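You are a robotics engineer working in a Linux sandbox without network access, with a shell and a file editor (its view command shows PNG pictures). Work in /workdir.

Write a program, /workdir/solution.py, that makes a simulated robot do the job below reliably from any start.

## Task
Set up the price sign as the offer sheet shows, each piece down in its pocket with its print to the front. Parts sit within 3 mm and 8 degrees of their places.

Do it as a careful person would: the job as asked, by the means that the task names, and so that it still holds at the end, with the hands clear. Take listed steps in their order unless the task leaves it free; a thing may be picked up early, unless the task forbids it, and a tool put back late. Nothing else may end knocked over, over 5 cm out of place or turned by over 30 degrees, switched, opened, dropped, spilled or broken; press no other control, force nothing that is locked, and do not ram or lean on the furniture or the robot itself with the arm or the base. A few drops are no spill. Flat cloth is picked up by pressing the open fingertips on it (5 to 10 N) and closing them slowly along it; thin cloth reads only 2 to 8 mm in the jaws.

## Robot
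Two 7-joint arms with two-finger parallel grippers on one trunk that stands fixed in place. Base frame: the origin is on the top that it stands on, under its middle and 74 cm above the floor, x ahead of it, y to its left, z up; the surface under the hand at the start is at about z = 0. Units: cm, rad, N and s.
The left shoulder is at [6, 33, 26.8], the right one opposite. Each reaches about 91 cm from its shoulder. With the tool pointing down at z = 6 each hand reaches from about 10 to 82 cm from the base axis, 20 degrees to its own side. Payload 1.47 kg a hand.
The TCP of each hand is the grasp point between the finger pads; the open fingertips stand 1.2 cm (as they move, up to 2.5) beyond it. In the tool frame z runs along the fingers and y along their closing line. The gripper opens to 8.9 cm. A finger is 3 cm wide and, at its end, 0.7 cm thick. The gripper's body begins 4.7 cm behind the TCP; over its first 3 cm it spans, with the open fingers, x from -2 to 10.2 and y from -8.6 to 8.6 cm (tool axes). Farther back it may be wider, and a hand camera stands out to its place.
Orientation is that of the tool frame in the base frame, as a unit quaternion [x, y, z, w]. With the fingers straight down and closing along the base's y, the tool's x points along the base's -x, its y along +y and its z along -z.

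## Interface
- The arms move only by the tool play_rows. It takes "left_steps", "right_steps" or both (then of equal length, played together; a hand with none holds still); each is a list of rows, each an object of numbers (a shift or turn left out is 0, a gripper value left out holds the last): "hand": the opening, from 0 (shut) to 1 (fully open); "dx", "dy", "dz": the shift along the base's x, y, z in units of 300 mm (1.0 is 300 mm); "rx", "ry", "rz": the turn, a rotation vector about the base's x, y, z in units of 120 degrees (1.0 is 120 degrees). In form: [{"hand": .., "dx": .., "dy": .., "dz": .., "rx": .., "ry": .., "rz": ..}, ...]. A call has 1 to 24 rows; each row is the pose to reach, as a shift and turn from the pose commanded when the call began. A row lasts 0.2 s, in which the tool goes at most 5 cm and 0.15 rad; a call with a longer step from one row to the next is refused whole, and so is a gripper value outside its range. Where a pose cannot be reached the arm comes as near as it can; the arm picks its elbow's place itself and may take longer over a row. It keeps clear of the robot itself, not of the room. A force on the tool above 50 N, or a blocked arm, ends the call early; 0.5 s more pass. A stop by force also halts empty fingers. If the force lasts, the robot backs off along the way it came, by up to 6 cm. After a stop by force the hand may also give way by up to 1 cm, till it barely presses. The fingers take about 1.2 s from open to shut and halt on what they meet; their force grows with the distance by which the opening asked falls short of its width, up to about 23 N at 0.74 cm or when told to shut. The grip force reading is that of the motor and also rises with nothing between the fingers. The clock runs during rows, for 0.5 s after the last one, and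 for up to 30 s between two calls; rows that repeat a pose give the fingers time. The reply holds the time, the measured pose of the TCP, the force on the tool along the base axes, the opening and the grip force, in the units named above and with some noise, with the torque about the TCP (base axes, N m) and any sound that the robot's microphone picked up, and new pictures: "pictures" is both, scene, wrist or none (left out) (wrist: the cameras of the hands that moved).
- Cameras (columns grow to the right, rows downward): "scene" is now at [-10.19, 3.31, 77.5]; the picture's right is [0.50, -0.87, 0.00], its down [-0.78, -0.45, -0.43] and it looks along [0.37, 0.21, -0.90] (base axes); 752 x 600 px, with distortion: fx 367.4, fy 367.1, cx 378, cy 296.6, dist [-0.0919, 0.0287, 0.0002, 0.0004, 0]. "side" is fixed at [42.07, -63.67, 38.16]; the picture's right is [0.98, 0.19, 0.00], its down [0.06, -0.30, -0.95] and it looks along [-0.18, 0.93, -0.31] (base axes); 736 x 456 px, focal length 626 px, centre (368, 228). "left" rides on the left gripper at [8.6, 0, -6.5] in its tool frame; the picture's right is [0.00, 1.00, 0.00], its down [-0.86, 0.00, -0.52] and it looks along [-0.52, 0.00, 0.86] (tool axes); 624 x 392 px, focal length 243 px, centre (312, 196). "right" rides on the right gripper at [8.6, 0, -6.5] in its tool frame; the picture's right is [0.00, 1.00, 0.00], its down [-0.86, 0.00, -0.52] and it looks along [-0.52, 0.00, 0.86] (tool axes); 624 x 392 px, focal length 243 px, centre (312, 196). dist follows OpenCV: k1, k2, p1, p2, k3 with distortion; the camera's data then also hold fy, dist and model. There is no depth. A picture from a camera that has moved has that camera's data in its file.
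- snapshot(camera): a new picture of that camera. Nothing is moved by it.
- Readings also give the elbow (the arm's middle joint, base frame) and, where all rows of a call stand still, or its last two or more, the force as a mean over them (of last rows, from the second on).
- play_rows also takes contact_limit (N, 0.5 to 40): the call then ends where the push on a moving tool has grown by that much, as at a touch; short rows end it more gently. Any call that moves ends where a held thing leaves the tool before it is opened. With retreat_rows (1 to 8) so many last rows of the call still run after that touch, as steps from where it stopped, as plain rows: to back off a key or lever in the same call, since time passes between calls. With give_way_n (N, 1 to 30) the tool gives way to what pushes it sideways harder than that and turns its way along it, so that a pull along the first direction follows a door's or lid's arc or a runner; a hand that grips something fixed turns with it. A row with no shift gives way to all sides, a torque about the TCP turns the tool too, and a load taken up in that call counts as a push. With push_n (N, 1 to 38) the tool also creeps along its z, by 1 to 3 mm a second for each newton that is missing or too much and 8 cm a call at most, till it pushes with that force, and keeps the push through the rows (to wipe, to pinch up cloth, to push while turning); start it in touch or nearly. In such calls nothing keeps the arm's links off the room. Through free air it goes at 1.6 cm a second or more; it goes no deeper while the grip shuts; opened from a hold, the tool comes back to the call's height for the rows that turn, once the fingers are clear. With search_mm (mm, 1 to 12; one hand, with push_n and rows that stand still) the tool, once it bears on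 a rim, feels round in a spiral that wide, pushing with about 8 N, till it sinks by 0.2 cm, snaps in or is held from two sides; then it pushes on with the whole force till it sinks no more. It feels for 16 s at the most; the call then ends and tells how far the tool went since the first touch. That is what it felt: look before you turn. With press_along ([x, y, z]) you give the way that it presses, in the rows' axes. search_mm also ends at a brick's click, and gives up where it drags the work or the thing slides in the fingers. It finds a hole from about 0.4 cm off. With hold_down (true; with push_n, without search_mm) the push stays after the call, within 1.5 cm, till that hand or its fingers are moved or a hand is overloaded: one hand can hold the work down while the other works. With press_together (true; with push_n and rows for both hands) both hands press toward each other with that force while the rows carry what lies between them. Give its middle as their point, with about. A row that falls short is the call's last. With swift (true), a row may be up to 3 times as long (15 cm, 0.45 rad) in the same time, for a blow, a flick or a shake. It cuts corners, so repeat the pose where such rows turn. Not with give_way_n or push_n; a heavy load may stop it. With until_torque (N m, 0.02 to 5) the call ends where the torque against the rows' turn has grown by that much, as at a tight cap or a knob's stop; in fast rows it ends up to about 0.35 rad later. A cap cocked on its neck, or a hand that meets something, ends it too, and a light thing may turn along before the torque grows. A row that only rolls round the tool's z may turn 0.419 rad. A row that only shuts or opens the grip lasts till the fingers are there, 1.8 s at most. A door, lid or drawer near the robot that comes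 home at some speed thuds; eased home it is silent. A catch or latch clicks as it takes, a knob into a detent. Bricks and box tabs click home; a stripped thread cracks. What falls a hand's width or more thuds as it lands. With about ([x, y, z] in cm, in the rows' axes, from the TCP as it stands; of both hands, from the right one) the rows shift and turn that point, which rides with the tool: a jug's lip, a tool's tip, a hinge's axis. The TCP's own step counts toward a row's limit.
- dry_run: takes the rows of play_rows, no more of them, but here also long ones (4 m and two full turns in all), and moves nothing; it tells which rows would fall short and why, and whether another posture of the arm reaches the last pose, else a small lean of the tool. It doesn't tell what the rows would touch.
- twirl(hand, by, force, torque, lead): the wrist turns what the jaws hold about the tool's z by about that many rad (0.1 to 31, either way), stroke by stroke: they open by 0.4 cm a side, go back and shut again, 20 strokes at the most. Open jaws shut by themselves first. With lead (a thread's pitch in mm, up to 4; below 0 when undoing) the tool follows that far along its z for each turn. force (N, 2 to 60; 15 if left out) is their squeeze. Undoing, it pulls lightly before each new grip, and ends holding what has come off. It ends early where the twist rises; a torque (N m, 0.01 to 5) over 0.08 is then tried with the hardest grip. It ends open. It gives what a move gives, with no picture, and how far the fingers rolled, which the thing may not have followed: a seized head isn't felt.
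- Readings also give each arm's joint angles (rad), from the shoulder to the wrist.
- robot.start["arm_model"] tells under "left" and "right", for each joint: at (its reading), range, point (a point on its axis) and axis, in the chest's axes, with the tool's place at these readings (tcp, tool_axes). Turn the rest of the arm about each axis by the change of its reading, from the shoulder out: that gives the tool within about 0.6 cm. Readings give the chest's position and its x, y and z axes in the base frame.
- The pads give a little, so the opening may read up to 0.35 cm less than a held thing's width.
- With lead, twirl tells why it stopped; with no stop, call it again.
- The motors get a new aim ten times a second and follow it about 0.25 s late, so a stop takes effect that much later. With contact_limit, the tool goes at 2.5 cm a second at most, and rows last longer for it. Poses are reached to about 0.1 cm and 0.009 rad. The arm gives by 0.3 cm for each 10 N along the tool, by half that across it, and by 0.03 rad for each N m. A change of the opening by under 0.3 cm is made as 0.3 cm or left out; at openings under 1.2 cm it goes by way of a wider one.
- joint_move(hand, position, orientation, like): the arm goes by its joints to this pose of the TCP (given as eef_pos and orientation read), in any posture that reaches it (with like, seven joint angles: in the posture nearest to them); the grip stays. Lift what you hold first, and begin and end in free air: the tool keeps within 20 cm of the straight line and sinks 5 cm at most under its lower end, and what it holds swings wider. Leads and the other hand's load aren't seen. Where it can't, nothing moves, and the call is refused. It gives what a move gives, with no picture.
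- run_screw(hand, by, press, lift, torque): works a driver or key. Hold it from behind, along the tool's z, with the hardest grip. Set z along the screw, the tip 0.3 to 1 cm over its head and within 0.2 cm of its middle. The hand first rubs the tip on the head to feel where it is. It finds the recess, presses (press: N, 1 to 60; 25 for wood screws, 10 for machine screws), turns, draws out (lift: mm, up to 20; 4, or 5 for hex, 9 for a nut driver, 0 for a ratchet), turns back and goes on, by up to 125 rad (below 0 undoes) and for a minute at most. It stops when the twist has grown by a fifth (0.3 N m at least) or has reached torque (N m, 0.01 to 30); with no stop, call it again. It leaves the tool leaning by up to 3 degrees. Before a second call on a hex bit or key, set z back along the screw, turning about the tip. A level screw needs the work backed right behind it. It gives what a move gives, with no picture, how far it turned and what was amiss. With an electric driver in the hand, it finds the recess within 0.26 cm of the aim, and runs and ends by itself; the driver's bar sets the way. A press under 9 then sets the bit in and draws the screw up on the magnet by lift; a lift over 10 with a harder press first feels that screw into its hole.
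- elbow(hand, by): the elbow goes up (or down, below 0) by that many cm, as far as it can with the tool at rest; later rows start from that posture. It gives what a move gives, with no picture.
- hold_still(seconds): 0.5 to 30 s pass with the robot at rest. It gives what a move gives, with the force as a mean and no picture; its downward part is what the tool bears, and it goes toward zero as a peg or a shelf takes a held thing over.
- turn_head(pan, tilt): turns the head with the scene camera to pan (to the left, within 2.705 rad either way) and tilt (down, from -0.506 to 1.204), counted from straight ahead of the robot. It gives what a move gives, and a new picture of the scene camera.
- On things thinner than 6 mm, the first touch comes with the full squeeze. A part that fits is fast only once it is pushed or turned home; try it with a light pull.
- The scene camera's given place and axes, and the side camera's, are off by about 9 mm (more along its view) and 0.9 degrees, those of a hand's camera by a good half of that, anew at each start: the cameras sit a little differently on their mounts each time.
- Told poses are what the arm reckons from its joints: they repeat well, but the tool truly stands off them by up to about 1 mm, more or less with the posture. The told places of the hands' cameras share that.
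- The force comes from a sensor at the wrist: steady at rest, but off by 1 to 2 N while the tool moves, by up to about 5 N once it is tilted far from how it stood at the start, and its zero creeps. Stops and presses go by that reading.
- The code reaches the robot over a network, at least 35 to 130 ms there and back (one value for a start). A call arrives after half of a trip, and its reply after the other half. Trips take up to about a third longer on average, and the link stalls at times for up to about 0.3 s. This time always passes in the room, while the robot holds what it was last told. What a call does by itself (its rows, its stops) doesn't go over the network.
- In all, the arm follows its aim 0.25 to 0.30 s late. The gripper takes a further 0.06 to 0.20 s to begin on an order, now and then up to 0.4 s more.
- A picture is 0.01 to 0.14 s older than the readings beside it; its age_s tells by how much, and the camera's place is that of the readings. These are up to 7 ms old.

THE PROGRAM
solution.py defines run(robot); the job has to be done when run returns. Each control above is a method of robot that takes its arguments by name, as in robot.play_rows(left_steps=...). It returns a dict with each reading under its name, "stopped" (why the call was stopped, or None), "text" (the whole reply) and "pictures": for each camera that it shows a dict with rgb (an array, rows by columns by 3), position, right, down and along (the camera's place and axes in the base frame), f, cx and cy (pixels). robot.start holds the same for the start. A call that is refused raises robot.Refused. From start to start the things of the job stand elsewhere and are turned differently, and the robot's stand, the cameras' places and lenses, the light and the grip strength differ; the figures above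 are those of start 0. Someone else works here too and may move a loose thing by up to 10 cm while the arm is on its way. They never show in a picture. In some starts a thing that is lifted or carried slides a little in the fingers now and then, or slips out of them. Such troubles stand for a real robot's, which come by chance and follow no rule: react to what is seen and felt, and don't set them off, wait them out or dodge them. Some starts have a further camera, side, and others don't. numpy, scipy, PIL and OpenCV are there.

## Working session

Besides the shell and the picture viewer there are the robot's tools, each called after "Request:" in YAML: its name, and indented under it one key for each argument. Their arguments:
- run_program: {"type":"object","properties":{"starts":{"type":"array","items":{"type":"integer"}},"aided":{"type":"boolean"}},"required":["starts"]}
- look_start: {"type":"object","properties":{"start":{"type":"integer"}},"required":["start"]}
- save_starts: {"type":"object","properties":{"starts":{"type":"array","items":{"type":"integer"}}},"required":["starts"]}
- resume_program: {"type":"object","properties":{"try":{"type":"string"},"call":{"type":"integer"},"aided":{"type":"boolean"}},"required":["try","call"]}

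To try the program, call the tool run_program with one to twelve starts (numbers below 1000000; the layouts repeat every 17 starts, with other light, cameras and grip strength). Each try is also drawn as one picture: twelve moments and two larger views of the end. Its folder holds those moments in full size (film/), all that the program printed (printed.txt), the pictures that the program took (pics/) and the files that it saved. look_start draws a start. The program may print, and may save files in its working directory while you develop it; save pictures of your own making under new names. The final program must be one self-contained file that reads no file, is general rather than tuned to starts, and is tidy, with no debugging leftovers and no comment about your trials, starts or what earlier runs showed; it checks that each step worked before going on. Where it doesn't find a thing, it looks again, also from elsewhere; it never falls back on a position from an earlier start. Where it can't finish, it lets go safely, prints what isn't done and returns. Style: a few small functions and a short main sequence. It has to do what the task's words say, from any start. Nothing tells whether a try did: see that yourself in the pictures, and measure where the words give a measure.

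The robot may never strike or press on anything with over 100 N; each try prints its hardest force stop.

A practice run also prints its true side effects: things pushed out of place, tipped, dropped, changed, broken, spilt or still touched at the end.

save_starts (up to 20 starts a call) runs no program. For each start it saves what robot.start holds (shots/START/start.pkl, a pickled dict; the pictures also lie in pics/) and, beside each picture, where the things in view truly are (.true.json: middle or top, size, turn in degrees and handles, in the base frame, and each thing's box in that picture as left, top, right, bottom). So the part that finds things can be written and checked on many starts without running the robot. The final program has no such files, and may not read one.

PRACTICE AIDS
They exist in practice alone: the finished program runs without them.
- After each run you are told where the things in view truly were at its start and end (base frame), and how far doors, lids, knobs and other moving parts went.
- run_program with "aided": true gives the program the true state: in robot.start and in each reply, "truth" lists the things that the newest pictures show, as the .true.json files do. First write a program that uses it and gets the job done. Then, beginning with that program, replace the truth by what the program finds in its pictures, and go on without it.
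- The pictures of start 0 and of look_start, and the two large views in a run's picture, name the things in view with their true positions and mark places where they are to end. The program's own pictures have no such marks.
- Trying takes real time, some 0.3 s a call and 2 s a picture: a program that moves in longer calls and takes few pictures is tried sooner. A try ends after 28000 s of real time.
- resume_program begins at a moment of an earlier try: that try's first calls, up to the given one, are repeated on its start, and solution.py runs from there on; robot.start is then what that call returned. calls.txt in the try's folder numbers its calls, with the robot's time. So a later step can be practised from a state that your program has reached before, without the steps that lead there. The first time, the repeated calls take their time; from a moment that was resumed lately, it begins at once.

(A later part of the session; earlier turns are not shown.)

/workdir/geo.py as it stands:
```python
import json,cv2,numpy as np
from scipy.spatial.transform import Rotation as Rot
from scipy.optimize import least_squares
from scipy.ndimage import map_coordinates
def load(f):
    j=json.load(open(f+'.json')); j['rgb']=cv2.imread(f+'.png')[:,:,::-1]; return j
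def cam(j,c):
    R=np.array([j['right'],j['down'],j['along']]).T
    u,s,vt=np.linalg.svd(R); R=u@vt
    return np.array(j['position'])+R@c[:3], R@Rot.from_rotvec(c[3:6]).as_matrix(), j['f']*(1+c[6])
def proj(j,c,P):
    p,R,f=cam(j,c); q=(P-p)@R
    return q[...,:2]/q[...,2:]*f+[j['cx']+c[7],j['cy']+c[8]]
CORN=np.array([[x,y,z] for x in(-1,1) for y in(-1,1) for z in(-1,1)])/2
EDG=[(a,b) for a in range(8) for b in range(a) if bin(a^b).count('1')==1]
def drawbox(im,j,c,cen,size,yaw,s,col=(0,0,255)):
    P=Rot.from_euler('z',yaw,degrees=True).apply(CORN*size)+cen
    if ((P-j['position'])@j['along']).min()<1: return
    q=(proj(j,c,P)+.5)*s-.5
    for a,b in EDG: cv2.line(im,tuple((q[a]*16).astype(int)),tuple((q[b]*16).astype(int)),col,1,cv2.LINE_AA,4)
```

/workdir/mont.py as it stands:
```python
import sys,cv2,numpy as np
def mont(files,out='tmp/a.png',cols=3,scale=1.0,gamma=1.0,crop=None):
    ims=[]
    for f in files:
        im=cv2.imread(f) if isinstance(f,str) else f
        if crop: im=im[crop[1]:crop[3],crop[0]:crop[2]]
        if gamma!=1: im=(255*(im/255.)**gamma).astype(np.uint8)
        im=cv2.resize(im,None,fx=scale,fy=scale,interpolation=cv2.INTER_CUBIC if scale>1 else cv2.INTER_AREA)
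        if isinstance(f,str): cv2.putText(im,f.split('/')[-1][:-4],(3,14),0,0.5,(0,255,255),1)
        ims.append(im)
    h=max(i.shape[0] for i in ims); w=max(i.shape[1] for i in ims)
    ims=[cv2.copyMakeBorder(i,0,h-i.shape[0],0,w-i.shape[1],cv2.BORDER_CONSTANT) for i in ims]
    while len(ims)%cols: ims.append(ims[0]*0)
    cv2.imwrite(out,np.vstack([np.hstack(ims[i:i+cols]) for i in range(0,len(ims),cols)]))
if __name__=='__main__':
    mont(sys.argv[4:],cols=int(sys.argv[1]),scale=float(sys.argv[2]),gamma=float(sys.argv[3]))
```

View /workdir/tmp/a.png

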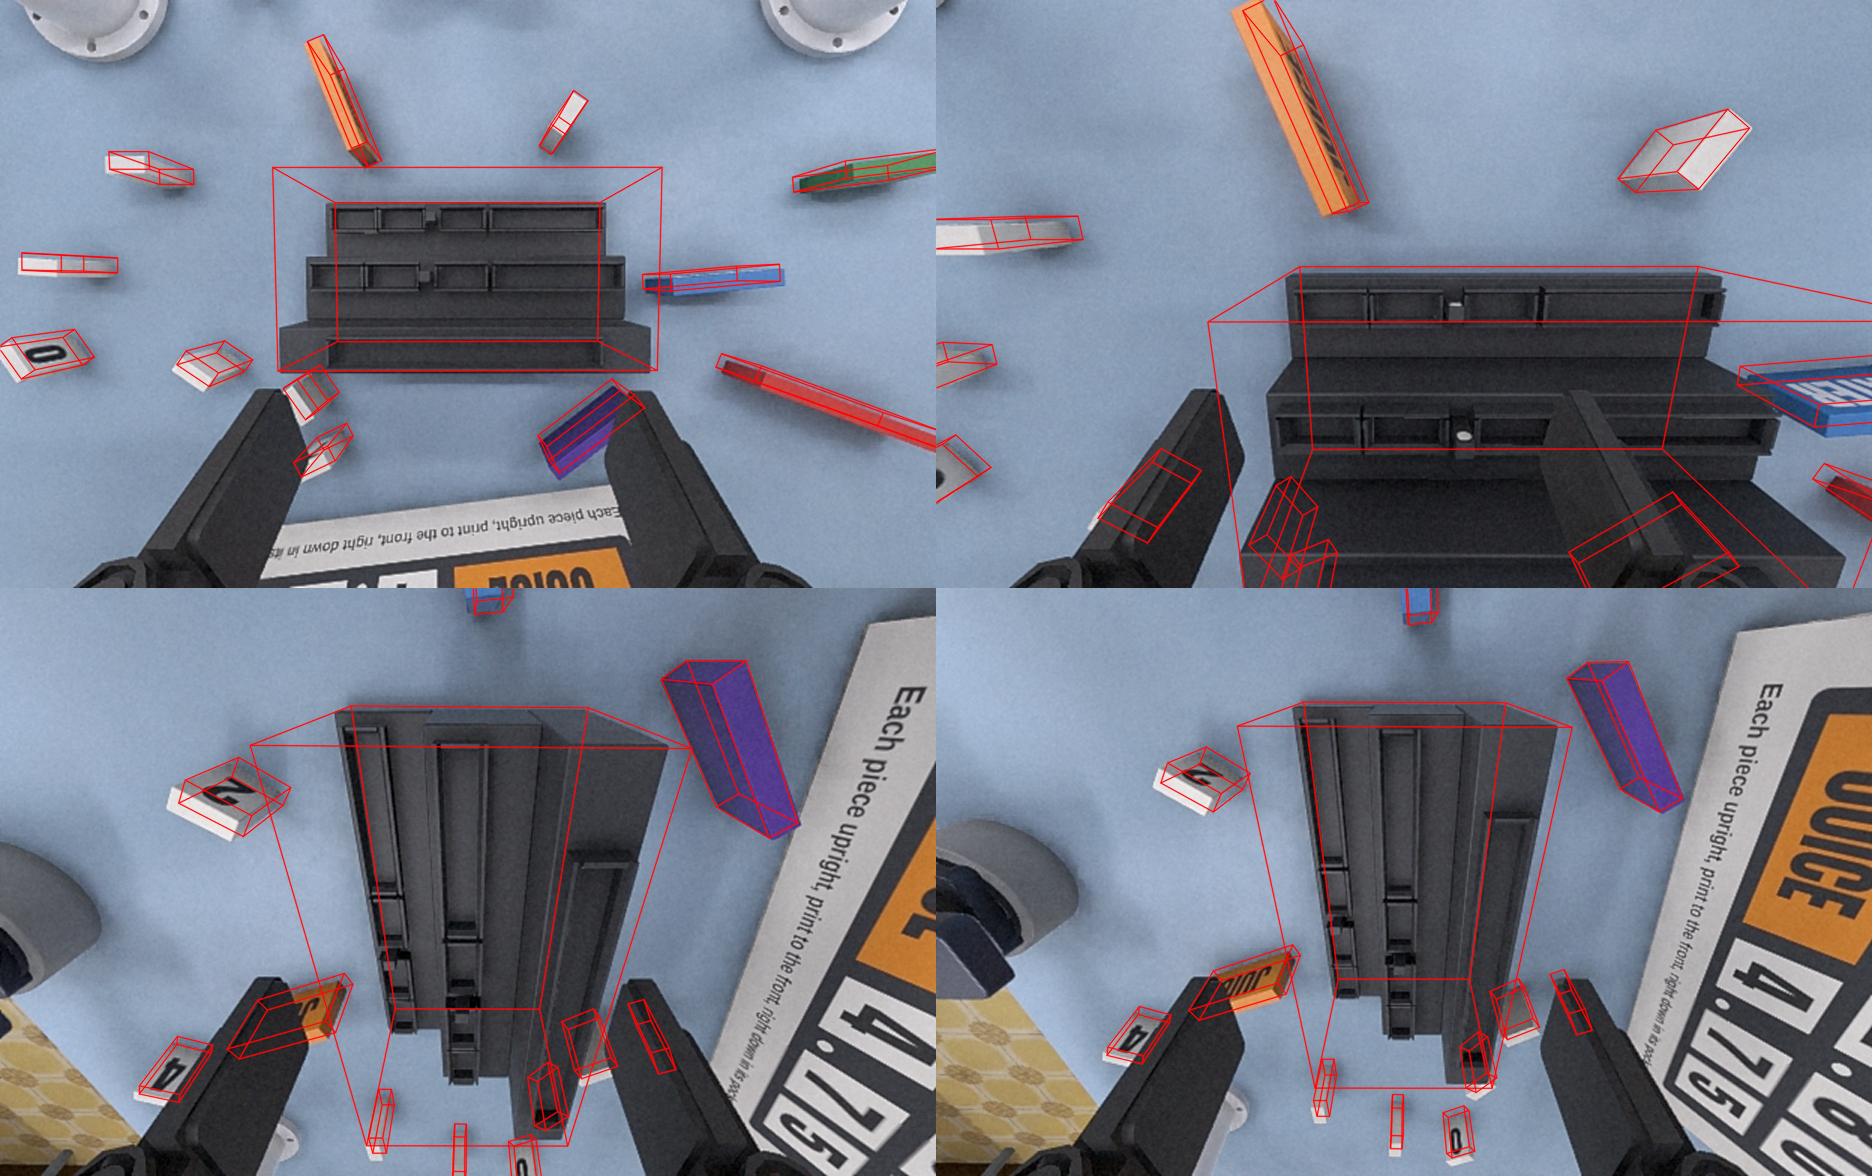

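```bash
cd /workdir; cat > t2.py <<'EOF'
from geo import *
import sys
np.set_printoptions(suppress=True,linewidth=200)
T=[t for t in json.load(open('shots/7/pics/000_scene.true.json'))['things'] if t['size'][2]==4.8]
views=[load(f'runs/003_start7/pics/{n}_left') for n in '002 003 004 005 007 008 009 010 012 013 014 016 018'.split()]
def proj2(j,c,P):
    p,R,f=cam(j,c); q=(P-p)@R; q=q[...,:2]/q[...,2:]; r2=(q**2).sum(-1,keepdims=True)
    return q*(1+c[9]*r2)*f+[j['cx']+c[7],j['cy']+c[8]]
def boxes(g):
    B=[(np.array(t['centre'])+[*g[9+3*i:11+3*i],0],Rot.from_euler('z',t['yaw']+g[11+3*i],degrees=True).as_matrix(),np.array(t['size'])) for i,t in enumerate(T)]
    for k in range(3): B.append((np.array([(g[k]+g[k+1])/2,(g[7]+g[8])/2,g[4+k]/2]),np.eye(3),np.array([g[k+1]-g[k],g[7]-g[8],g[4+k]])))
    return B
def fingers(j):
    p,R,f=cam(j,np.zeros(10)); Rc=np.array([[0,1,0],[-.857,0,-.516],[-.516,0,.857]]).T
    Rt=R@Rc.T; o=p-Rt@[8.6,0,-6.5]
    return [(o+Rt@[0,s*5.2,-1.5],Rt,np.array([4.2,2.8,6.6])) for s in(-1,1)]+[(o+Rt@[0,s*6.5,-4],Rt,np.array([4.2,6,5])) for s in(-1,1)]
def hidden(p,P,B):
    h=np.zeros(len(P),bool)
    for c,R,s in B:
        o=(p-c)@R; d=(P-p)@R; d[d==0]=1e-9
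        a=(-s/2+.02-o)/d; b=(s/2-.02-o)/d
        t0=np.minimum(a,b).max(1); t1=np.maximum(a,b).min(1)
        h|=(t0<t1)&(t0<1)&(t1>0)
    return h
def measure(j,c,B,reach):
    out=[]; p=cam(j,c)[0]; im=cv2.GaussianBlur(j['rgb'].astype(np.float32),(0,0),.7)
    for i,(cen,R,s) in enumerate(B):
        face=np.sign((p-cen)@R)*(abs((p-cen)@R)>s/2)
        for a,b in EDG:
            m=(CORN[a]+CORN[b]); vis=((m*face)>0).sum()
            if vis!=1: continue
            n=int(max(2,np.linalg.norm((CORN[a]-CORN[b])*s)/.7)); t=((np.arange(n)+.5)/n)[:,None]*.9+.05
            L=CORN[a]*t+CORN[b]*(1-t); P=(L*s)@R.T+cen
            if ((P-p)@j['along']).min()<2: continue
            q=proj2(j,c,P); d=q[-1]-q[0]; d/=np.linalg.norm(d); nn=np.array([-d[1],d[0]])
            ok=~hidden(p,P,B+fingers(j))&(q>8).all(1)&(q<[616,384]).all(1)
            if not ok.any(): continue
            q,L=q[ok],L[ok]; u=np.arange(-reach-.5,reach+.51,.25)
            pr=0
            for o in(-1,0,1):
                S=(q[:,None]+u[None,:,None]*nn+o*d).astype(np.float32); pr=pr+cv2.remap(im,S,None,cv2.INTER_CUBIC)/3
            gr=np.linalg.norm(pr[:,4:]-pr[:,:-4],axis=2); k=gr.argmax(1); r=np.arange(len(k))
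            ok=(k>0)&(k<gr.shape[1]-1)&(gr.max(1)>(25 if i>=len(T) else 12)); k=np.clip(k,1,gr.shape[1]-2)
            y0,y1,y2=gr[r,k-1],gr[r,k],gr[r,k+1]; off=u[2:-2][k]+.25*.5*(y0-y2)/(y0-2*y1+y2-1e-6)
            for l,qq in zip(L[ok],(q+off[:,None]*nn)[ok]): out.append([i,*l,*qq,*nn])
    return np.array(out)
v=np.r_[25.4,30.4,35.4,38.6,1.1,5.4,9.7,12.8,-12.2,np.zeros(3*len(T)),np.zeros(10)]
free=np.array(eval(sys.argv[1]))
for reach in (7,5,3,2,1.5,1.5):
    M=[measure(j,v[-10:],boxes(v),reach) for j in views]
    def res(v,sep=False):
        B=boxes(v); C,R,S=[np.array(x) for x in zip(*B)]; r=[]
        for j,m in zip(views,M):
            i=m[:,0].astype(int); P=np.einsum('nij,nj->ni',R[i],m[:,1:4]*S[i])+C[i]
            r.append(((proj2(j,v[-10:],P)-m[:,4:6])*m[:,6:]).sum(1))
        if sep: return r
        return np.concatenate(r+[v[9:-10]/np.tile([.5,.5,5],len(T)),v[-4:]*(1-free)*1e4])
    o=least_squares(res,v,loss='soft_l1',f_scale=.3,max_nfev=12); v=o.x
    print(reach,len(o.fun),np.median(abs(o.fun)).round(3),v[:9].round(2),v[-10:].round(4))
print([np.median(abs(r)).round(2).item() for r in res(v,True)]); print(v[9:-10].reshape(-1,3).round(2).T)
np.save('tmp/v7.npy',v)
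EOF
time python3 t2.py "[0,1,1,0]"; python3 t2.py "[1,1,1,1]"
```

```text
7 2667 1.194 [ 25.4  30.4  35.4  38.6   1.1   5.4   9.7  12.8 -12.2] [ 0.0043 -0.0039  0.0036  0.0149  0.0044  0.0016  0.0198 -0.0004  0.0003  0.0034]
5 2893 0.565 [ 25.47  30.65  35.48  38.58   1.43   5.62   9.86  12.8  -12.26] [ 0.4416 -0.2591  0.4819  0.0056 -0.0086 -0.0002  0.0002 -0.0469 -0.0229 -0.0006]
3 2914 0.444 [ 25.44  30.55  35.46  38.6    1.49   5.65   9.89  12.84 -12.26] [ 0.4703 -0.314   0.3871  0.0036 -0.0091  0.0005  0.0023 -0.0494 -0.0314  0.0003]
2 2821 0.382 [ 25.43  30.4   35.45  38.59   1.49   5.65   9.9   12.83 -12.21] [ 0.5039 -0.3526  0.4703  0.0026 -0.0097  0.0009 -0.     -0.0628 -0.034   0.    ]
1.5 2736 0.323 [ 25.42  30.42  35.44  38.6    1.51   5.67   9.9   12.84 -12.21] [ 0.4952 -0.4048  0.4484  0.0016 -0.0116  0.0011  0.     -0.7654 -0.3003 -0.    ]
1.5 2751 0.318 [ 25.42  30.42  35.44  38.6    1.51   5.68   9.89  12.84 -12.21] [ 0.4998 -0.4141  0.4476  0.0012 -0.0117  0.0011  0.     -0.774  -0.2989 -0.    ]
[0.22, 0.3, 0.45, 0.25, 0.28, 0.75, 0.28, 0.51, 0.3, 0.42, 0.37, 0.23, 0.43]
[[ 0.1  -0.02 -0.13  0.07 -0.05 -0.15 -0.17  0.01 -0.05 -0.01 -0.07 -0.08  0.04]
 [ 0.18  0.09  0.02 -0.18 -0.26 -0.05 -0.02 -0.    0.05  0.16 -0.11 -0.15  0.11]
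 [-0.37  0.7  -0.14  0.52  1.26  0.32 -0.46  1.52 -0.11 -0.42  0.28  1.17 -0.11]]
7 2667 0.85 [ 25.48  30.47  35.4   38.57   1.13   5.39   9.68  12.78 -12.21] [ 0.1055 -0.0948  0.0196  0.0104  0.0017  0.0006  0.0268 -0.0075  0.0059 -0.0089]
5 3000 0.483 [ 25.45  30.81  35.48  38.61   1.47   5.64   9.88  12.85 -12.31] [ 0.3715 -0.3503  0.2487  0.0056 -0.0095  0.0012  0.0084 -1.0835 -1.0511 -0.0034]
3 2972 0.424 [ 25.42  30.95  35.46  38.63   1.51   5.68   9.94  12.88 -12.28] [ 0.5043 -0.3784  0.3124  0.0023 -0.0123  0.0015  0.0029 -0.8725 -0.2379 -0.0017]
2 2896 0.363 [ 25.43  30.97  35.45  38.62   1.53   5.69   9.98  12.87 -12.23] [ 0.5215 -0.3774  0.2957  0.0002 -0.0133  0.0013  0.0041 -1.128   0.278  -0.0014]
1.5 2817 0.317 [ 25.42  30.98  35.45  38.62   1.52   5.68   9.97  12.86 -12.22] [ 0.532  -0.3845  0.2608 -0.0011 -0.0137  0.0013  0.0066 -1.1599  0.5617 -0.0017]
1.5 2815 0.315 [ 25.43  30.98  35.45  38.63   1.52   5.69   9.97  12.86 -12.21] [ 0.5372 -0.3829  0.2465 -0.0018 -0.0137  0.0012  0.0069 -1.0927  0.7338 -0.0014]
[0.26, 0.24, 0.5, 0.25, 0.27, 0.61, 0.29, 0.39, 0.25, 0.38, 0.44, 0.23, 0.51]
[[ 0.12  0.02 -0.15  0.12 -0.08 -0.17 -0.24 -0.   -0.05  0.01 -0.08 -0.09  0.04]
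 [ 0.24  0.11  0.05 -0.31 -0.25 -0.06 -0.    0.    0.06  0.22 -0.19 -0.23  0.11]
 [-0.39  0.48 -0.15 -0.46  0.37  0.19  0.34  1.59 -0.16 -0.34  0.17  1.28 -0.07]]
real	0m9.342s
user	0m12.598s
sys	0m0.133s
```

```bash
cd /workdir; sed -e '/^v=np.r_/,$d' t2.py > t2lib.py; cat > t3.py <<'EOF'
from t2lib import *
import pickle
v=np.load('tmp/v7.npy'); v[-4:]=0; v[-4]=0; v[1]=30.4
n0=len(v); v=np.r_[v,np.zeros(6*len(views))]
def C(v,k):
    c=v[n0-10:n0].copy(); c[:6]+=v[n0+6*k:n0+6*k+6]; return c
free=np.array(eval(sys.argv[1]))
for reach in (3,2,1.5,1.5):
    M=[measure(j,C(v,k),boxes(v),reach) for k,j in enumerate(views)]
    def res(v,sep=False):
        B=boxes(v); Cn,R,S=[np.array(x) for x in zip(*B)]; r=[]
        for k,(j,m) in enumerate(zip(views,M)):
            i=m[:,0].astype(int); P=np.einsum('nij,nj->ni',R[i],m[:,1:4]*S[i])+Cn[i]
            r.append(((proj2(j,C(v,k),P)-m[:,4:6])*m[:,6:]).sum(1))
        if sep: return r
        return np.concatenate(r+[v[9:n0-10]/np.tile([.05,.05,.5],len(T)),v[n0-4:n0]*(1-free)*1e4,v[n0:]/np.tile([.15]*3+[.005]*3,len(views))])
    o=least_squares(res,v,loss='soft_l1',f_scale=.3,max_nfev=12,x_scale='jac'); v=o.x
    print(reach,len(o.fun),np.median(abs(o.fun)).round(3),v[:9].round(2),v[n0-10:n0].round(4))
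print([np.median(abs(r)).round(2).item() for r in res(v,True)]); print(v[9:n0-10].reshape(-1,3).round(2).T)
print((v[n0:].reshape(-1,6)*[1,1,1,57.3,57.3,57.3]).round(2).T); print([j['age_s'] for j in views])
pickle.dump([C(v,k) for k in range(len(views))],open('tmp/c7.pkl','wb'))
EOF
python3 t3.py "[1,1,1,1]"; python3 t3.py "[0,1,1,0]"
```

```text
3 2955 0.2 [ 25.37  30.41  35.49  38.71   1.57   5.74   9.93  12.95 -12.27] [ 0.4329 -0.3105  0.0687  0.0048 -0.0102  0.0005  0.0055 -1.3853 -0.0742  0.0021]
2 2915 0.181 [ 25.36  30.41  35.49  38.68   1.57   5.76   9.97  13.01 -12.19] [ 0.4866 -0.2921  0.1236  0.006  -0.0093  0.0004  0.0035 -1.2007  0.0531  0.0018]
1.5 2881 0.17 [ 25.37  30.42  35.49  38.67   1.57   5.76   9.99  12.99 -12.2 ] [ 0.4754 -0.2773  0.1488  0.0063 -0.0093  0.0003  0.0034 -1.0102  0.1068  0.0018]
1.5 2856 0.169 [ 25.37  30.42  35.49  38.67   1.57   5.76   9.99  12.98 -12.2 ] [ 0.4722 -0.2747  0.1547  0.0065 -0.0092  0.0003  0.0034 -0.9887  0.0716  0.0017]
[0.16, 0.12, 0.14, 0.12, 0.24, 0.22, 0.18, 0.16, 0.17, 0.24, 0.23, 0.15, 0.12]
[[ 0.14  0.1  -0.23  0.07 -0.01 -0.19 -0.22  0.09  0.05 -0.   -0.01 -0.08 -0.11]
 [ 0.41  0.23  0.13 -0.11 -0.07 -0.09 -0.03  0.01 -0.    0.36 -0.07 -0.16  0.49]
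 [-0.44  0.37 -0.06  0.05 -0.01  0.25 -0.02  0.02 -0.   -0.13  0.15  0.64  0.06]]
[[-0.08 -0.04  0.09 -0.09  0.08  0.06 -0.04 -0.02 -0.03  0.04  0.12  0.03 -0.06]
 [ 0.11 -0.03  0.06  0.   -0.05 -0.08  0.09 -0.02  0.06 -0.04 -0.16 -0.01  0.16]
 [-0.06  0.04  0.05  0.05 -0.    0.07 -0.    0.    0.06 -0.04 -0.08 -0.08 -0.04]
 [ 0.05  0.01  0.33  0.06 -0.21 -0.39  0.1   0.08  0.17 -0.07 -0.4  -0.03 -0.07]
 [ 0.09  0.1  -0.13  0.15 -0.08 -0.18  0.1   0.17  0.09 -0.17 -0.41 -0.22  0.05]
 [-0.03 -0.04 -0.04 -0.01  0.02  0.02  0.12  0.08 -0.02  0.05 -0.12 -0.1   0.06]]
[0.122, 0.107, 0.113, 0.111, 0.134, 0.12, 0.128, 0.104, 0.11, 0.104, 0.107, 0.126, 0.124]
3 2955 0.21 [ 25.37  30.41  35.48  38.68   1.57   5.74   9.94  12.93 -12.27] [ 0.5181 -0.3407  0.2217  0.0011 -0.0125  0.0008  0.0006 -0.8944  0.2908  0.    ]
2 2910 0.183 [ 25.37  30.42  35.49  38.67   1.57   5.75   9.96  12.99 -12.21] [ 0.5033 -0.3051  0.2258  0.0053 -0.0115  0.0005  0.     -1.2092 -0.024   0.    ]
1.5 2891 0.171 [ 25.37  30.42  35.49  38.66   1.57   5.75   9.97  12.97 -12.2 ] [ 0.4832 -0.2751  0.2632  0.0075 -0.0097  0.0004  0.     -0.9893 -0.2233  0.    ]
1.5 2855 0.168 [ 25.37  30.42  35.49  38.66   1.57   5.75   9.96  12.94 -12.22] [ 0.4672 -0.2647  0.2706  0.0077 -0.0096  0.0003  0.     -0.9376 -0.2058  0.    ]
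[0.15, 0.12, 0.14, 0.12, 0.25, 0.24, 0.18, 0.16, 0.17, 0.25, 0.24, 0.15, 0.13]
[[ 0.14  0.09 -0.21  0.08 -0.01 -0.19 -0.15  0.07  0.04 -0.01 -0.01 -0.08 -0.12]
 [ 0.39  0.2   0.1  -0.13 -0.18 -0.1  -0.01  0.01 -0.    0.32 -0.13 -0.21  0.49]
 [-0.42  0.43 -0.05  0.05  0.02  0.26 -0.01  0.03 -0.01 -0.12  0.15  0.55  0.08]]
[[-0.08 -0.03  0.07 -0.09  0.08  0.06 -0.04 -0.02 -0.03  0.06  0.13  0.04 -0.07]
 [ 0.09 -0.03  0.04  0.01 -0.05 -0.06  0.1  -0.03  0.04 -0.03 -0.15 -0.01  0.14]
 [-0.04  0.03  0.05  0.04 -0.02  0.04 -0.01  0.01  0.06 -0.03 -0.08 -0.06 -0.01]
 [ 0.02  0.03  0.32  0.1  -0.17 -0.3   0.14  0.07  0.15 -0.07 -0.38 -0.04 -0.09]
 [ 0.1   0.08 -0.09  0.12 -0.1  -0.2   0.1   0.17  0.08 -0.16 -0.38 -0.19  0.07]
 [-0.04 -0.03 -0.04 -0.    0.02  0.04  0.12  0.08 -0.02  0.03 -0.14 -0.1   0.06]]
[0.122, 0.107, 0.113, 0.111, 0.134, 0.12, 0.128, 0.104, 0.11, 0.104, 0.107, 0.126, 0.124]
```

```bash
cd /workdir; cat > t4.py <<'EOF'
from t2lib import *
import pickle
C=pickle.load(open('tmp/c7.pkl','rb'))
S=70
def ortho(k,x0,x1,z):
    X,Y=np.meshgrid(np.arange(x0,x1,1/S),np.arange(-13,13,1/S),indexing='ij')
    q=proj2(views[k],C[k],np.stack([X+32.02,Y+.35,X*0+z],-1)).astype(np.float32)
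    g=cv2.fastNlMeansDenoising(cv2.cvtColor(views[k]['rgb'].copy(),cv2.COLOR_RGB2GRAY),h=3)
    im=np.clip((cv2.remap(g,q,None,cv2.INTER_CUBIC).astype(float)-10)*3,0,255).astype(np.uint8)
    im=cv2.cvtColor(im,cv2.COLOR_GRAY2BGR)
    for y in range(-12,13):
        cv2.line(im,((y+13)*S,0),((y+13)*S,14),(0,0,255)); cv2.putText(im,str(y),((y+13)*S+2,14),0,.45,(0,0,255))
    for x in np.arange(np.ceil(x0*2)/2,x1,.5):
        r=int((x-x0)*S); cv2.line(im,(0,r),(1820,r),(0,160,0)) if x%1==0 else 0; cv2.putText(im,str(x),(2,r),0,.45,(0,0,255))
    return im
cv2.imwrite('tmp/a.png',np.vstack([ortho(1,-7,-3,2.55),ortho(6,-7,-3,2.55),ortho(8,-2,2,6.75),ortho(7,-2,2,6.75),ortho(8,3,7,10.95),ortho(0,3,7,10.95)]))
EOF
python3 t4.py
```

```text
(no output)
```

View /workdir/tmp/a.png

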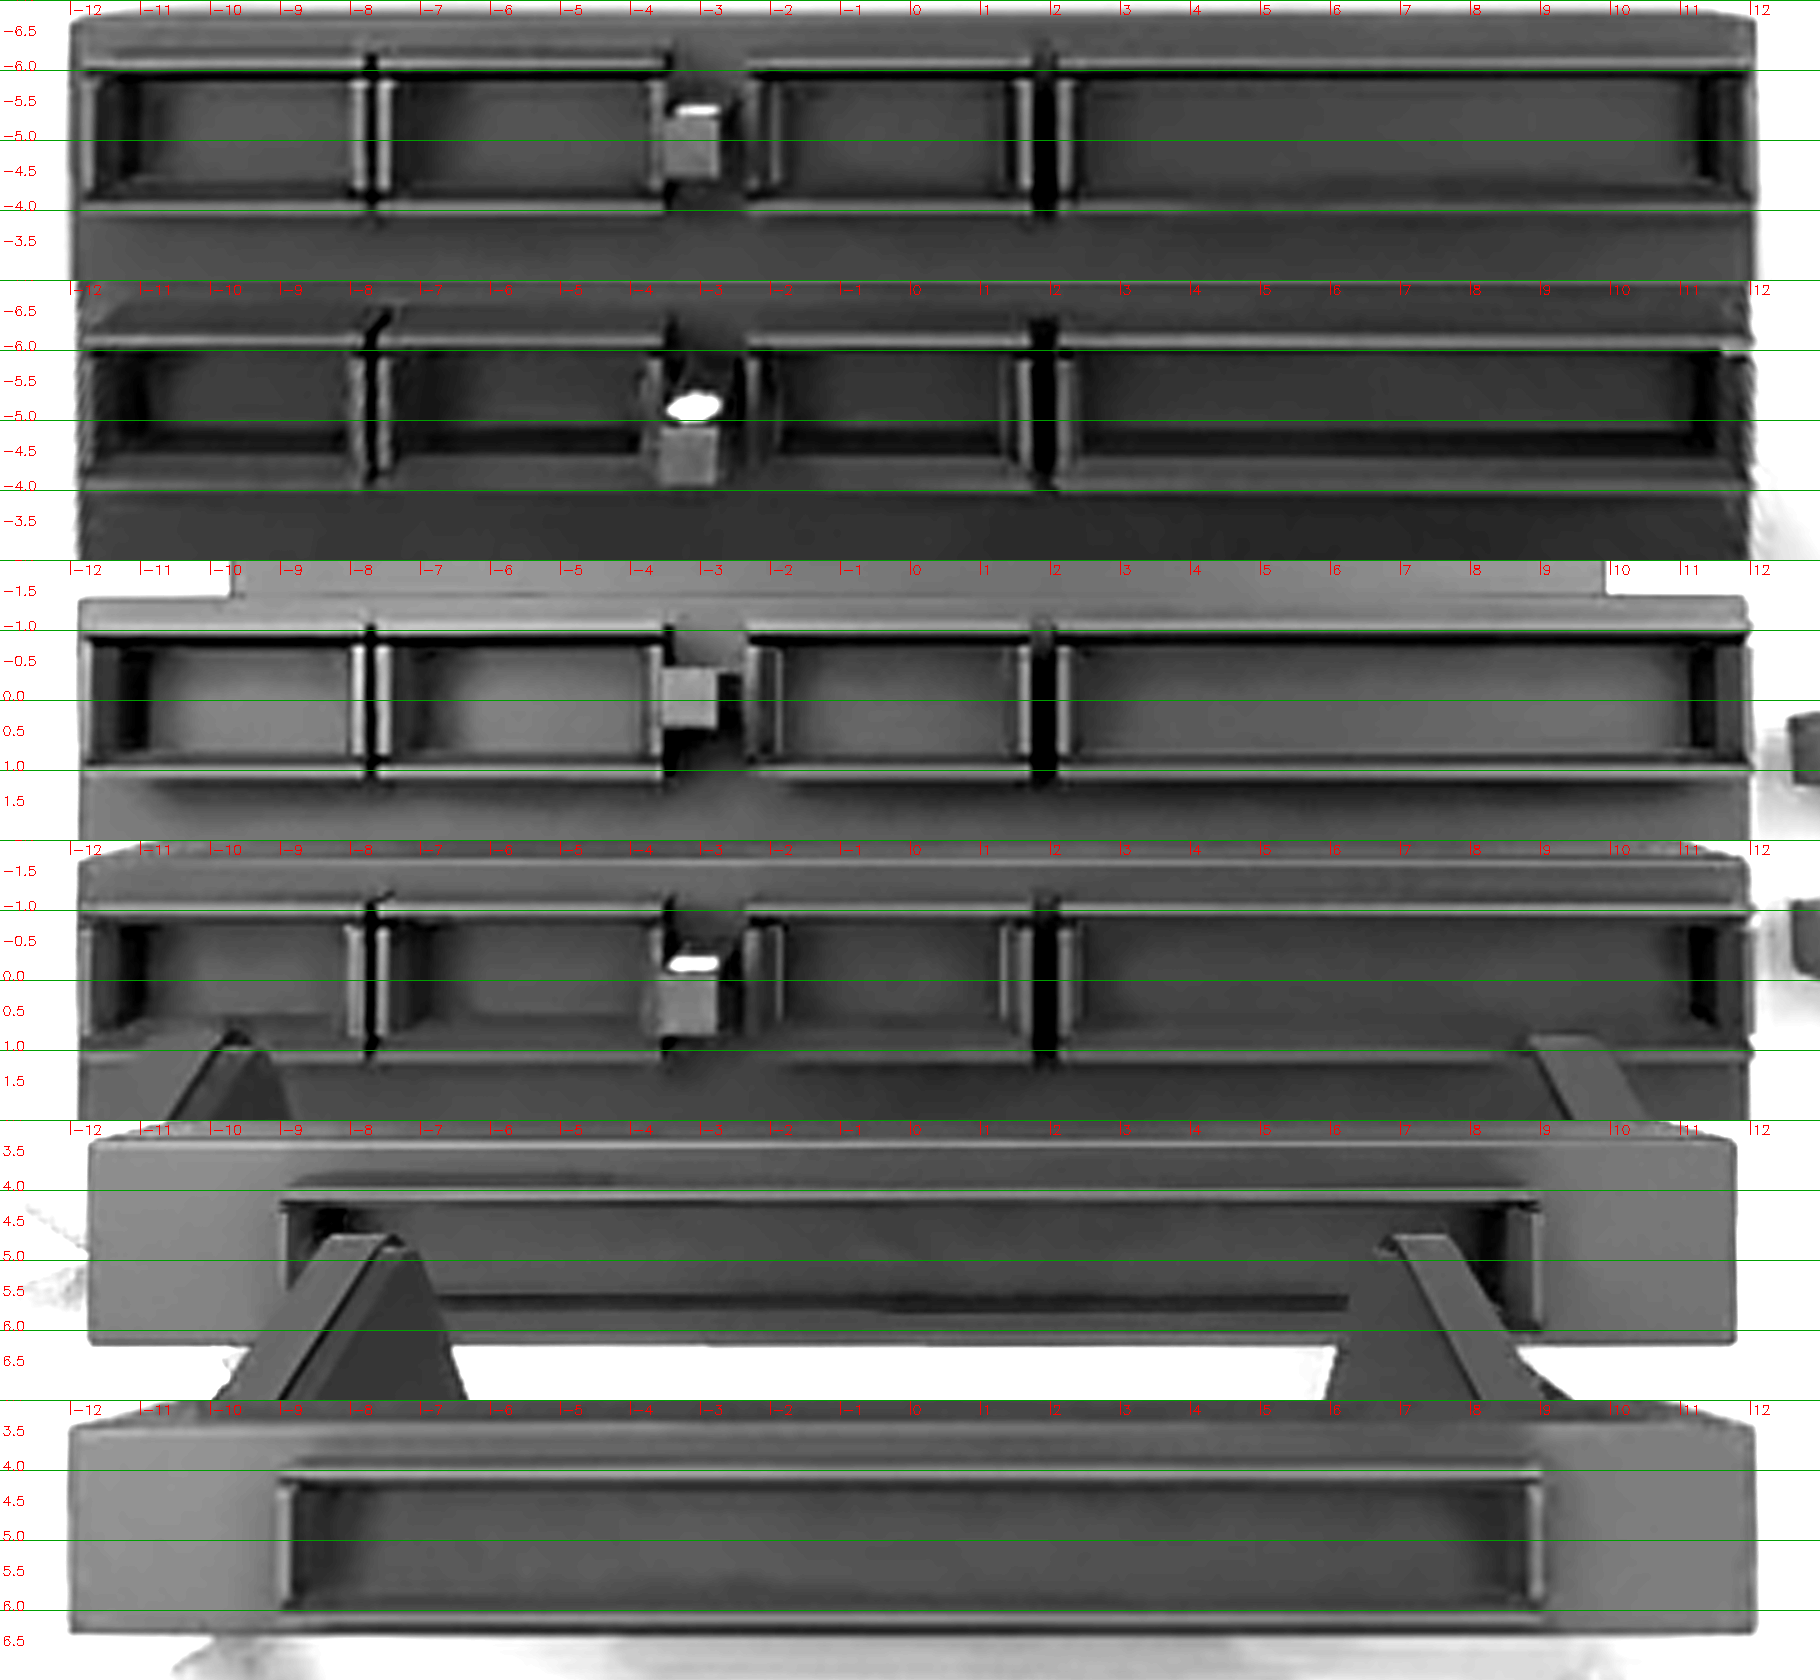

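```bash
cd /workdir
cat > kin.py <<'EOF'
import numpy as np
from scipy.spatial.transform import Rotation as Rot
def frame(yaw, pitch=0.0):
    return Rot.from_euler('ZY',[yaw,-pitch]).as_matrix() @ np.diag([-1.,1,-1])
class Kin:
    def __init__(s,start,name):
        m=start['arm_model'][name]; o=np.array(start['chest position']); A=np.array(start['chest axes']).T
        s.at=np.array(m['at']); s.lo,s.hi=np.array(m['range']).T
        s.pt=np.array(m['point'])@A.T+o; s.ax=np.array(m['axis'])@A.T; s.ax/=np.linalg.norm(s.ax,axis=1)[:,None]
        s.p=A@m['tcp']+o; s.R=Rot.from_matrix(A@np.array(m['tool_axes']).T).as_matrix()
    def fk(s,q):
        Rs=Rot.from_rotvec(s.ax*(q-s.at)[:,None]).as_matrix()
        R=np.eye(3); t=np.zeros(3); pts=[]; axs=[]
        for i in range(7):
            pts.append(R@s.pt[i]+t); axs.append(R@s.ax[i])
            t=t+R@(s.pt[i]-Rs[i]@s.pt[i]); R=R@Rs[i]
        return R@s.p+t,R@s.R,np.array(pts),np.array(axs)
    def ik(s,p,R,q):
        q=np.array(q,float); pref=q.copy()
        for it in range(60):
            p0,R0,pts,axs=s.fk(q)
            e=np.r_[p-p0,20*Rot.from_matrix(R@R0.T).as_rotvec()]
            if np.linalg.norm(e)<.01: break
            J=np.vstack([np.cross(axs,p0-pts).T,20*axs.T])
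            d=J.T@np.linalg.solve(J@J.T+.5*np.eye(6),e); q+=d/max(1,abs(d).max()/.3); q[6]=(q[6]+np.pi)%(2*np.pi)-np.pi
            q=np.clip(q,s.lo+.05,s.hi-.05)
        return q,np.linalg.norm(e)
    def seed(s,p,R):
        d=p-s.pt[0]; az=np.arctan2(d[1],d[0])*s.ax[0][2]
        q=np.array([az,0,0,2.1,0,1.04,0.]); R0=s.fk(q)[1]
        a=Rot.from_matrix(R@R0.T).as_rotvec()[2]; q[6]=a*s.fk(q)[3][6][2]
        return q
EOF
cat kin.py > solution.py; cat >> solution.py <<'EOF'
import pickle
def run(robot):
    K={n:Kin(robot.start,n) for n in('left','right')}
    st={'r':robot.start}
    def jm(n,p,yaw,pt=0,pic=None):
        p=np.array(p,float); R=frame(np.radians(yaw),np.radians(pt)); q,e=K[n].ik(p,R,K[n].seed(p,R))
        t0=st['r']['t']
        try: r=robot.joint_move(hand=n,position=p.tolist(),orientation=Rot.from_matrix(R).as_quat().tolist(),like=q.tolist())
        except robot.Refused as x: print(n,p,yaw,'REFUSED',x,q.round(2),e); return
        st['r']=r
        print(n,p,yaw,pt,'q',q.round(2),round(e,2),'got',r[n+'_joint angles'],r[n+'_eef_pos'],'dt',round(r['t']-t0,1),r['stopped'])
        if pic:
            a=robot.snapshot(camera=pic)['pictures'][pic]; r=robot.hold_still(seconds=1.0); st['r']=r; b=robot.snapshot(camera=pic)['pictures'][pic]
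            print('   settle',(b['position']-a['position']).round(2),(b['along']-a['along']).round(4))
    def grip(n,h):
        r=robot.play_rows(**{n+'_steps':[{'hand':h}]}); print(h,r[n+'_grip_width'],r[n+'_finger_force'],r['t']-st['r']['t']); st['r']=r
    jm('right',[35,-45,35],-90)
    jm('left',[22,15,22],-140,15,'left')
    jm('left',[5,14,22],-100,15,'left')
    jm('left',[16,0,24],180,15,'left')
    jm('left',[40,5,26],5,15,'left')
    jm('left',[40,15,26],60,-20,'left')
    # gripper shape seen by the other hand
    jm('left',[30,15,28],90,0)
    jm('right',[30,-8,28],-90+180,60,'right')
    for h in(.35,.16): 
        grip('left',h); robot.snapshot(camera='right'); robot.snapshot(camera='left')
    jm('left',[30,15,28],180,0)
    for h in(.16,.35,.6,1):
        grip('left',h); robot.snapshot(camera='right'); robot.snapshot(camera='left')
    jm('right',[35,-45,35],-90)
    jm('left',[35,45,35],90)
    for p,y in [([0.2,-23.2,20],0),([0.2,-23.2,20],90),([0.2,-23.2,20],180),([1.9,-17.3,20],15),([1.9,-17.3,20],195),([9,-50.7,20],54)]:
        jm('right',p,y)
        print('    ',robot.dry_run(right_steps=[dict(dz=-.1*i) for i in range(1,6)])['text'])
        try:
            r=robot.joint_move(hand='right',position=p,orientation=Rot.from_matrix(frame(np.radians(y))).as_quat().tolist()); print('  any',r['right_joint angles'],r['right_elbow'])
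            print('    ',robot.dry_run(right_steps=[dict(dz=-.1*i) for i in range(1,6)])['text'])
        except robot.Refused as x: print('  any refused',x)
        jm('right',[25,-25,30],90)
EOF
```

```text
(no output)
```

Request:
run_program:
  starts: [7]
  aided: true

```text
start 7: the program ran to its end; ended at 83 s after 71 calls; force stops 0; side effects: none; picture: runs/004_start7/film.png
truly, at the start (base frame, cm): offer header middle [43.4, 32.5, 2.4], turned -110.0 degrees; cola plate middle [45.6, 11.1, 2.4], turned 128.0 degrees; number two block middle [19.2, 8.5, 2.4], turned 146.0 degrees; number eight block middle [40.0, -22.1, 2.4], turned 55.0 degrees; number zero block middle [39.1, -37.0, 2.4], turned -147.0 degrees; juice plate middle [17.6, -10.1, 2.4], turned -158.0 degrees; number four block middle [5.1, -17.6, 2.4], turned 155.0 degrees; number seven block middle [47.9, -12.6, 2.4], turned -64.0 degrees; number five block middle [42.6, -13.6, 2.4], turned 34.0 degrees; water plate middle [32.5, 21.5, 2.4], turned -85.0 degrees; price sign stand middle [32.0, 0.3, 5.5], turned -90.0 degrees; number one block middle [31.2, -34.5, 2.4], turned -93.0 degrees; offer sheet middle [63.6, -3.0, 13.3], turned -83.0 degrees; number three block middle [23.0, -27.0, 2.4], turned -90.0 degrees; tea plate middle [23.2, 35.5, 2.4], turned -83.0 degrees
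truly, at the end (base frame, cm): offer header middle [43.4, 32.5, 2.4], turned -110.0 degrees; cola plate middle [45.6, 11.1, 2.4], turned 128.0 degrees; number two block middle [19.2, 8.5, 2.4], turned 146.0 degrees; number eight block middle [40.0, -22.1, 2.4], turned 55.0 degrees; number zero block middle [39.1, -37.0, 2.4], turned -147.0 degrees; juice plate middle [17.6, -10.1, 2.4], turned -158.0 degrees; number four block middle [5.1, -17.6, 2.4], turned 155.0 degrees; number seven block middle [47.9, -12.6, 2.4], turned -64.0 degrees; number five block middle [42.6, -13.6, 2.4], turned 34.0 degrees; number three block middle [23.0, -27.0, 2.4], turned -90.0 degrees; number one block middle [31.2, -34.5, 2.4], turned -93.0 degrees; tea plate middle [23.2, 35.5, 2.4], turned -83.0 degrees; price sign stand middle [32.0, 0.3, 5.5], turned -90.0 degrees; water plate middle [32.5, 21.5, 2.4], turned -85.0 degrees
.55  1.97] 0.0 got [0.417, -0.977, -0.009, 2.567, -0.012, 1.553, 1.981] [25.01, -25.04, 29.97] dt 1.1 None
right [  0.2 -23.2  20. ] 180 REFUSED it found no way there; nothing moved [ 2.11 -1.55 -0.    2.99 -0.    1.7   2.11] 0.000612635397496079
     every row is in reach
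  any refused it found no way there; nothing moved
right [ 25. -25.  30.] 90 0 q [ 0.4  -0.98 -0.    2.57 -0.    1.55  1.97] 0.0 got [0.417, -0.977, -0.009, 2.567, -0.012, 1.553, 1.981] [25.01, -25.04, 29.97] dt 1.1 None
right [  1.9 -17.3  20. ] 15 0 q [ 1.83 -1.26 -0.    2.94 -0.    1.46 -1.58] 0.0 got [1.831, -1.257, 0.002, 2.941, -0.002, 1.457, -1.573] [1.85, -17.27, 20.0] dt 4.8 None
     right hand would fall short: row 5 (row 5: joint 2, 4 at its end (1 is at the shoulder); short by 1.1 cm and 0.0 rad; another posture of the arm reaches the last pose)
  any [1.831, -1.257, 0.002, 2.941, 0.0, 1.457, -1.571] [12.71, -58.41, 40.88]
     right hand would fall short: row 5 (row 5: joint 2, 4 at its end (1 is at the shoulder); short by 1.1 cm and 0.0 rad; another posture of the arm reaches the last pose)
right [ 25. -25.  30.] 90 0 q [ 0.4  -0.98 -0.    2.57 -0.    1.55  1.97] 0.0 got [0.415, -0.976, -0.014, 2.566, -0.007, 1.553, 1.981] [25.06, -25.04, 30.02] dt 5.7 None
right [  1.9 -17.3  20. ] 195 0 q [ 1.83 -1.26 -0.    2.94 -0.    1.46  1.57] 0.0 got [1.773, -1.257, 0.038, 2.941, 0.038, 1.457, 1.518] [1.92, -17.28, 19.94] dt 2.3 None
     right hand would fall short: row 5 (row 5: joint 2, 4 at its end (1 is at the shoulder); short by 1.1 cm and 0.0 rad; another posture of the arm reaches the last pose)
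  any [1.772, -1.257, 0.038, 2.941, 0.038, 1.457, 1.518] [11.0, -58.81, 40.79]
     right hand would fall short: row 5 (row 5: joint 2, 4 at its end (1 is at the shoulder); short by 1.1 cm and 0.0 rad; another posture of the arm reaches the last pose)
right [ 25. -25.  30.] 90 0 q [ 0.4  -0.98 -0.    2.57 -0.    1.55  1.97] 0.0 got [0.415, -0.977, -0.01, 2.566, -0.01, 1.553, 1.981] [25.02, -25.04, 30.0] dt 3.3 None
right [  9.  -50.7  20. ] 54 0 q [-1.4  -1.16 -0.    2.91 -0.    1.39  0.8 ] 0.0 got [-1.389, -1.155, -0.017, 2.913, -0.012, 1.384, 0.806] [8.95, -50.73, 19.97] dt 2.9 None
     every row is in reach
  any [-1.388, -1.157, -0.017, 2.913, -0.012, 1.386, 0.806] [1.41, -8.71, 43.41]
     every row is in reach
right [ 25. -25.  30.] 90 0 q [ 0.4  -0.98 -0.    2.57 -0.    1.55  1.97] 0.0 got [0.419, -0.976, -0.01, 2.564, -0.01, 1.553, 1.984] [25.04, -24.97, 30.02] dt 3.8 None
```

```bash
cd /workdir; head -36 runs/004_start7/printed.txt | cut -c1-220; ls runs/004_start7/pics/*.png | tr '\n' ' ' | sed 's/runs.004_start7.pics.//g'
```

```text
right [ 35. -45.  35.] -90 0 q [-0.39 -0.55 -0.    2.2  -0.    1.5  -1.96] 0.0 got [-0.389, -0.553, -0.002, 2.197, -0.003, 1.497, -1.957] [34.98, -45.02, 34.95] dt 3.0 None
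left [22. 15. 22.] -140 15 q [ 0.77 -0.81 -0.13  2.72  0.17  1.27  1.32] 0.0 got [0.723, -0.805, -0.096, 2.724, 0.195, 1.281, 1.292] [21.95, 15.05, 22.01] dt 5.2 None
   settle [ 0.01 -0.01  0.  ] [-0.0007  0.0006  0.0001]
left [ 5. 14. 22.] -100 REFUSED it found no way there; nothing moved [ 1.6  -1.47 -0.02  3.01  0.02  1.35  2.99] 7.438001248637599e-05
left [16.  0. 24.] 180 15 q [ 1.21 -0.35 -0.07  2.35  0.22  1.26  1.06] 0.0 got [1.164, -0.346, -0.037, 2.351, 0.236, 1.26, 1.044] [16.0, 0.03, 23.98] dt 2.3 None
   settle [0.   0.   0.01] [0.0001 0.0001 0.    ]
left [40.  5. 26.] 5 15 q [ 0.73 -0.24  0.05  2.26 -0.23  0.96 -2.17] 0.0 got [0.742, -0.244, 0.031, 2.262, -0.232, 0.962, -2.159] [40.05, 4.99, 25.99] dt 5.3 None
   settle [0. 0. 0.] [ 0.0001 -0.0001  0.    ]
left [40. 15. 26.] 60 -20 q [ 0.41 -0.26 -0.1   2.23  0.33  1.26 -1.9 ] 0.0 got [0.408, -0.26, -0.105, 2.234, 0.33, 1.258, -1.906] [40.01, 15.04, 26.0] dt 1.5 None
   settle [ 0.   -0.03 -0.04] [-0.0003 -0.0004 -0.0001]
left [30. 15. 28.] 90 0 q [ 0.64 -0.62  0.    2.44  0.    1.32 -0.93] 0.0 got [0.635, -0.618, 0.005, 2.442, 0.005, 1.318, -0.932] [30.0, 14.97, 28.0] dt 2.0 None
right [30. -8. 28.] 90 60 q [ 0.82 -0.86 -0.43  2.86  0.9   0.77  1.45] 0.0 got [0.785, -0.852, -0.4, 2.861, 0.935, 0.796, 1.424] [29.95, -8.02, 27.95] dt 4.6 None
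   settle [ 0.03 -0.02  0.01] [-0.0001  0.     -0.0004]
0.35 3.11 0.1 1.8999999999999986
0.16 1.44 0.0 1.3999999999999986
left [30. 15. 28.] 180 0 q [ 0.64 -0.62  0.    2.44  0.    1.32  0.64] 0.0 got [0.637, -0.616, 0.003, 2.44, 0.003, 1.319, 0.642] [30.0, 14.97, 28.01] dt 2.8 None
0.16 1.44 0.0 0.8000000000000043
0.35 3.11 0.0 1.3999999999999986
0.6 5.33 0.0 1.6000000000000014
1 8.87 0.0 1.6000000000000014
right [ 35. -45.  35.] -90 0 q [-0.39 -0.55 -0.    2.2  -0.    1.5  -1.96] 0.0 got [-0.387, -0.552, -0.005, 2.196, -0.002, 1.499, -1.96] [34.97, -45.04, 35.01] dt 4.8 None
left [35. 45. 35.] 90 0 q [-0.39 -0.55  0.    2.2   0.    1.5  -1.96] 0.0 got [-0.384, -0.555, -0.007, 2.201, -0.003, 1.494, -1.96] [35.01, 45.01, 35.01] dt 3.7 None
right [  0.2 -23.2  20. ] 0 REFUSED it found no way there; nothing moved [ 2.11 -1.55 -0.    2.99 -0.    1.7  -1.03] 0.0006213911261997816
     every row is in reach
  any refused it found no way there; nothing moved
right [ 25. -25.  30.] 90 0 q [ 0.4  -0.98 -0.    2.57 -0.    1.55  1.97] 0.0 got [0.419, -0.979, -0.009, 2.567, -0.012, 1.552, 1.983] [25.0, -25.03, 29.96] dt 5.4 None
right [  0.2 -23.2  20. ] 90 REFUSED it found no way there; nothing moved [ 2.11 -1.55 -0.    2.99 -0.    1.7  -2.61] 0.0006196004874979053
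     every row is in reach
  any refused it found no way there; nothing moved
right [ 25. -25.  30.] 90 0 q [ 0.4  -0.98 -0.    2.57 -0.    1.55  1.97] 0.0 got [0.417, -0.977, -0.009, 2.567, -0.012, 1.553, 1.981] [25.01, -25.04, 29.97] dt 1.1 None
right [  0.2 -23.2  20. ] 180 REFUSED it found no way there; nothing moved [ 2.11 -1.55 -0.    2.99 -0.    1.7   2.11] 0.000612635397496079
     every row is in reach
  any refused it found no way there; nothing moved
right [ 25. -25.  30.] 90 0 q [ 0.4  -0.98 -0.    2.57 -0.    1.55  1.97] 0.0 got [0.417, -0.977, -0.009, 2.567, -0.012, 1.553, 1.981] [25.01, -25.04, 29.97] dt 1.1 None
right [  1.9 -17.3  20. ] 15 0 q [ 1.83 -1.26 -0.    2.94 -0.    1.46 -1.58] 0.0 got [1.831, -1.257, 0.002, 2.941, -0.002, 1.457, -1.573] [1.85, -17.27, 20.0] dt 4.8 None
     right hand would fall short: row 5 (row 5: joint 2, 4 at its end (1 is at the shoulder); short by 1.1 cm and 0.0 rad; another posture of the arm reaches the last pose)
000_left.png 000_right.png 000_scene.png 000_side.png 004_left.png 006_left.png 009_left.png 012_left.png 015_left.png 017_left.png 019_left.png 021_left.png 025_right.png 028_right.png 030_right.png 031_left.png 033_right.png 034_left.png 038_right.png 039_left.png 041_right.png 042_left.png 044_right.png 045_left.png 048_right.png 049_left.png 
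```

```bash
cd /workdir; d=runs/004_start7/pics; python3 mont.py 3 1 0.7 $d/006_left.png $d/012_left.png $d/030_right.png $d/031_left.png $d/038_right.png $d/041_right.png; ls runs/004_start7/film
```

```text
00_0s.png
01_8s.png
02_19s.png
03_26s.png
04_32s.png
05_38s.png
06_52s.png
07_58s.png
08_65s.png
09_70s.png
10_83s.png
11_83s.png
```

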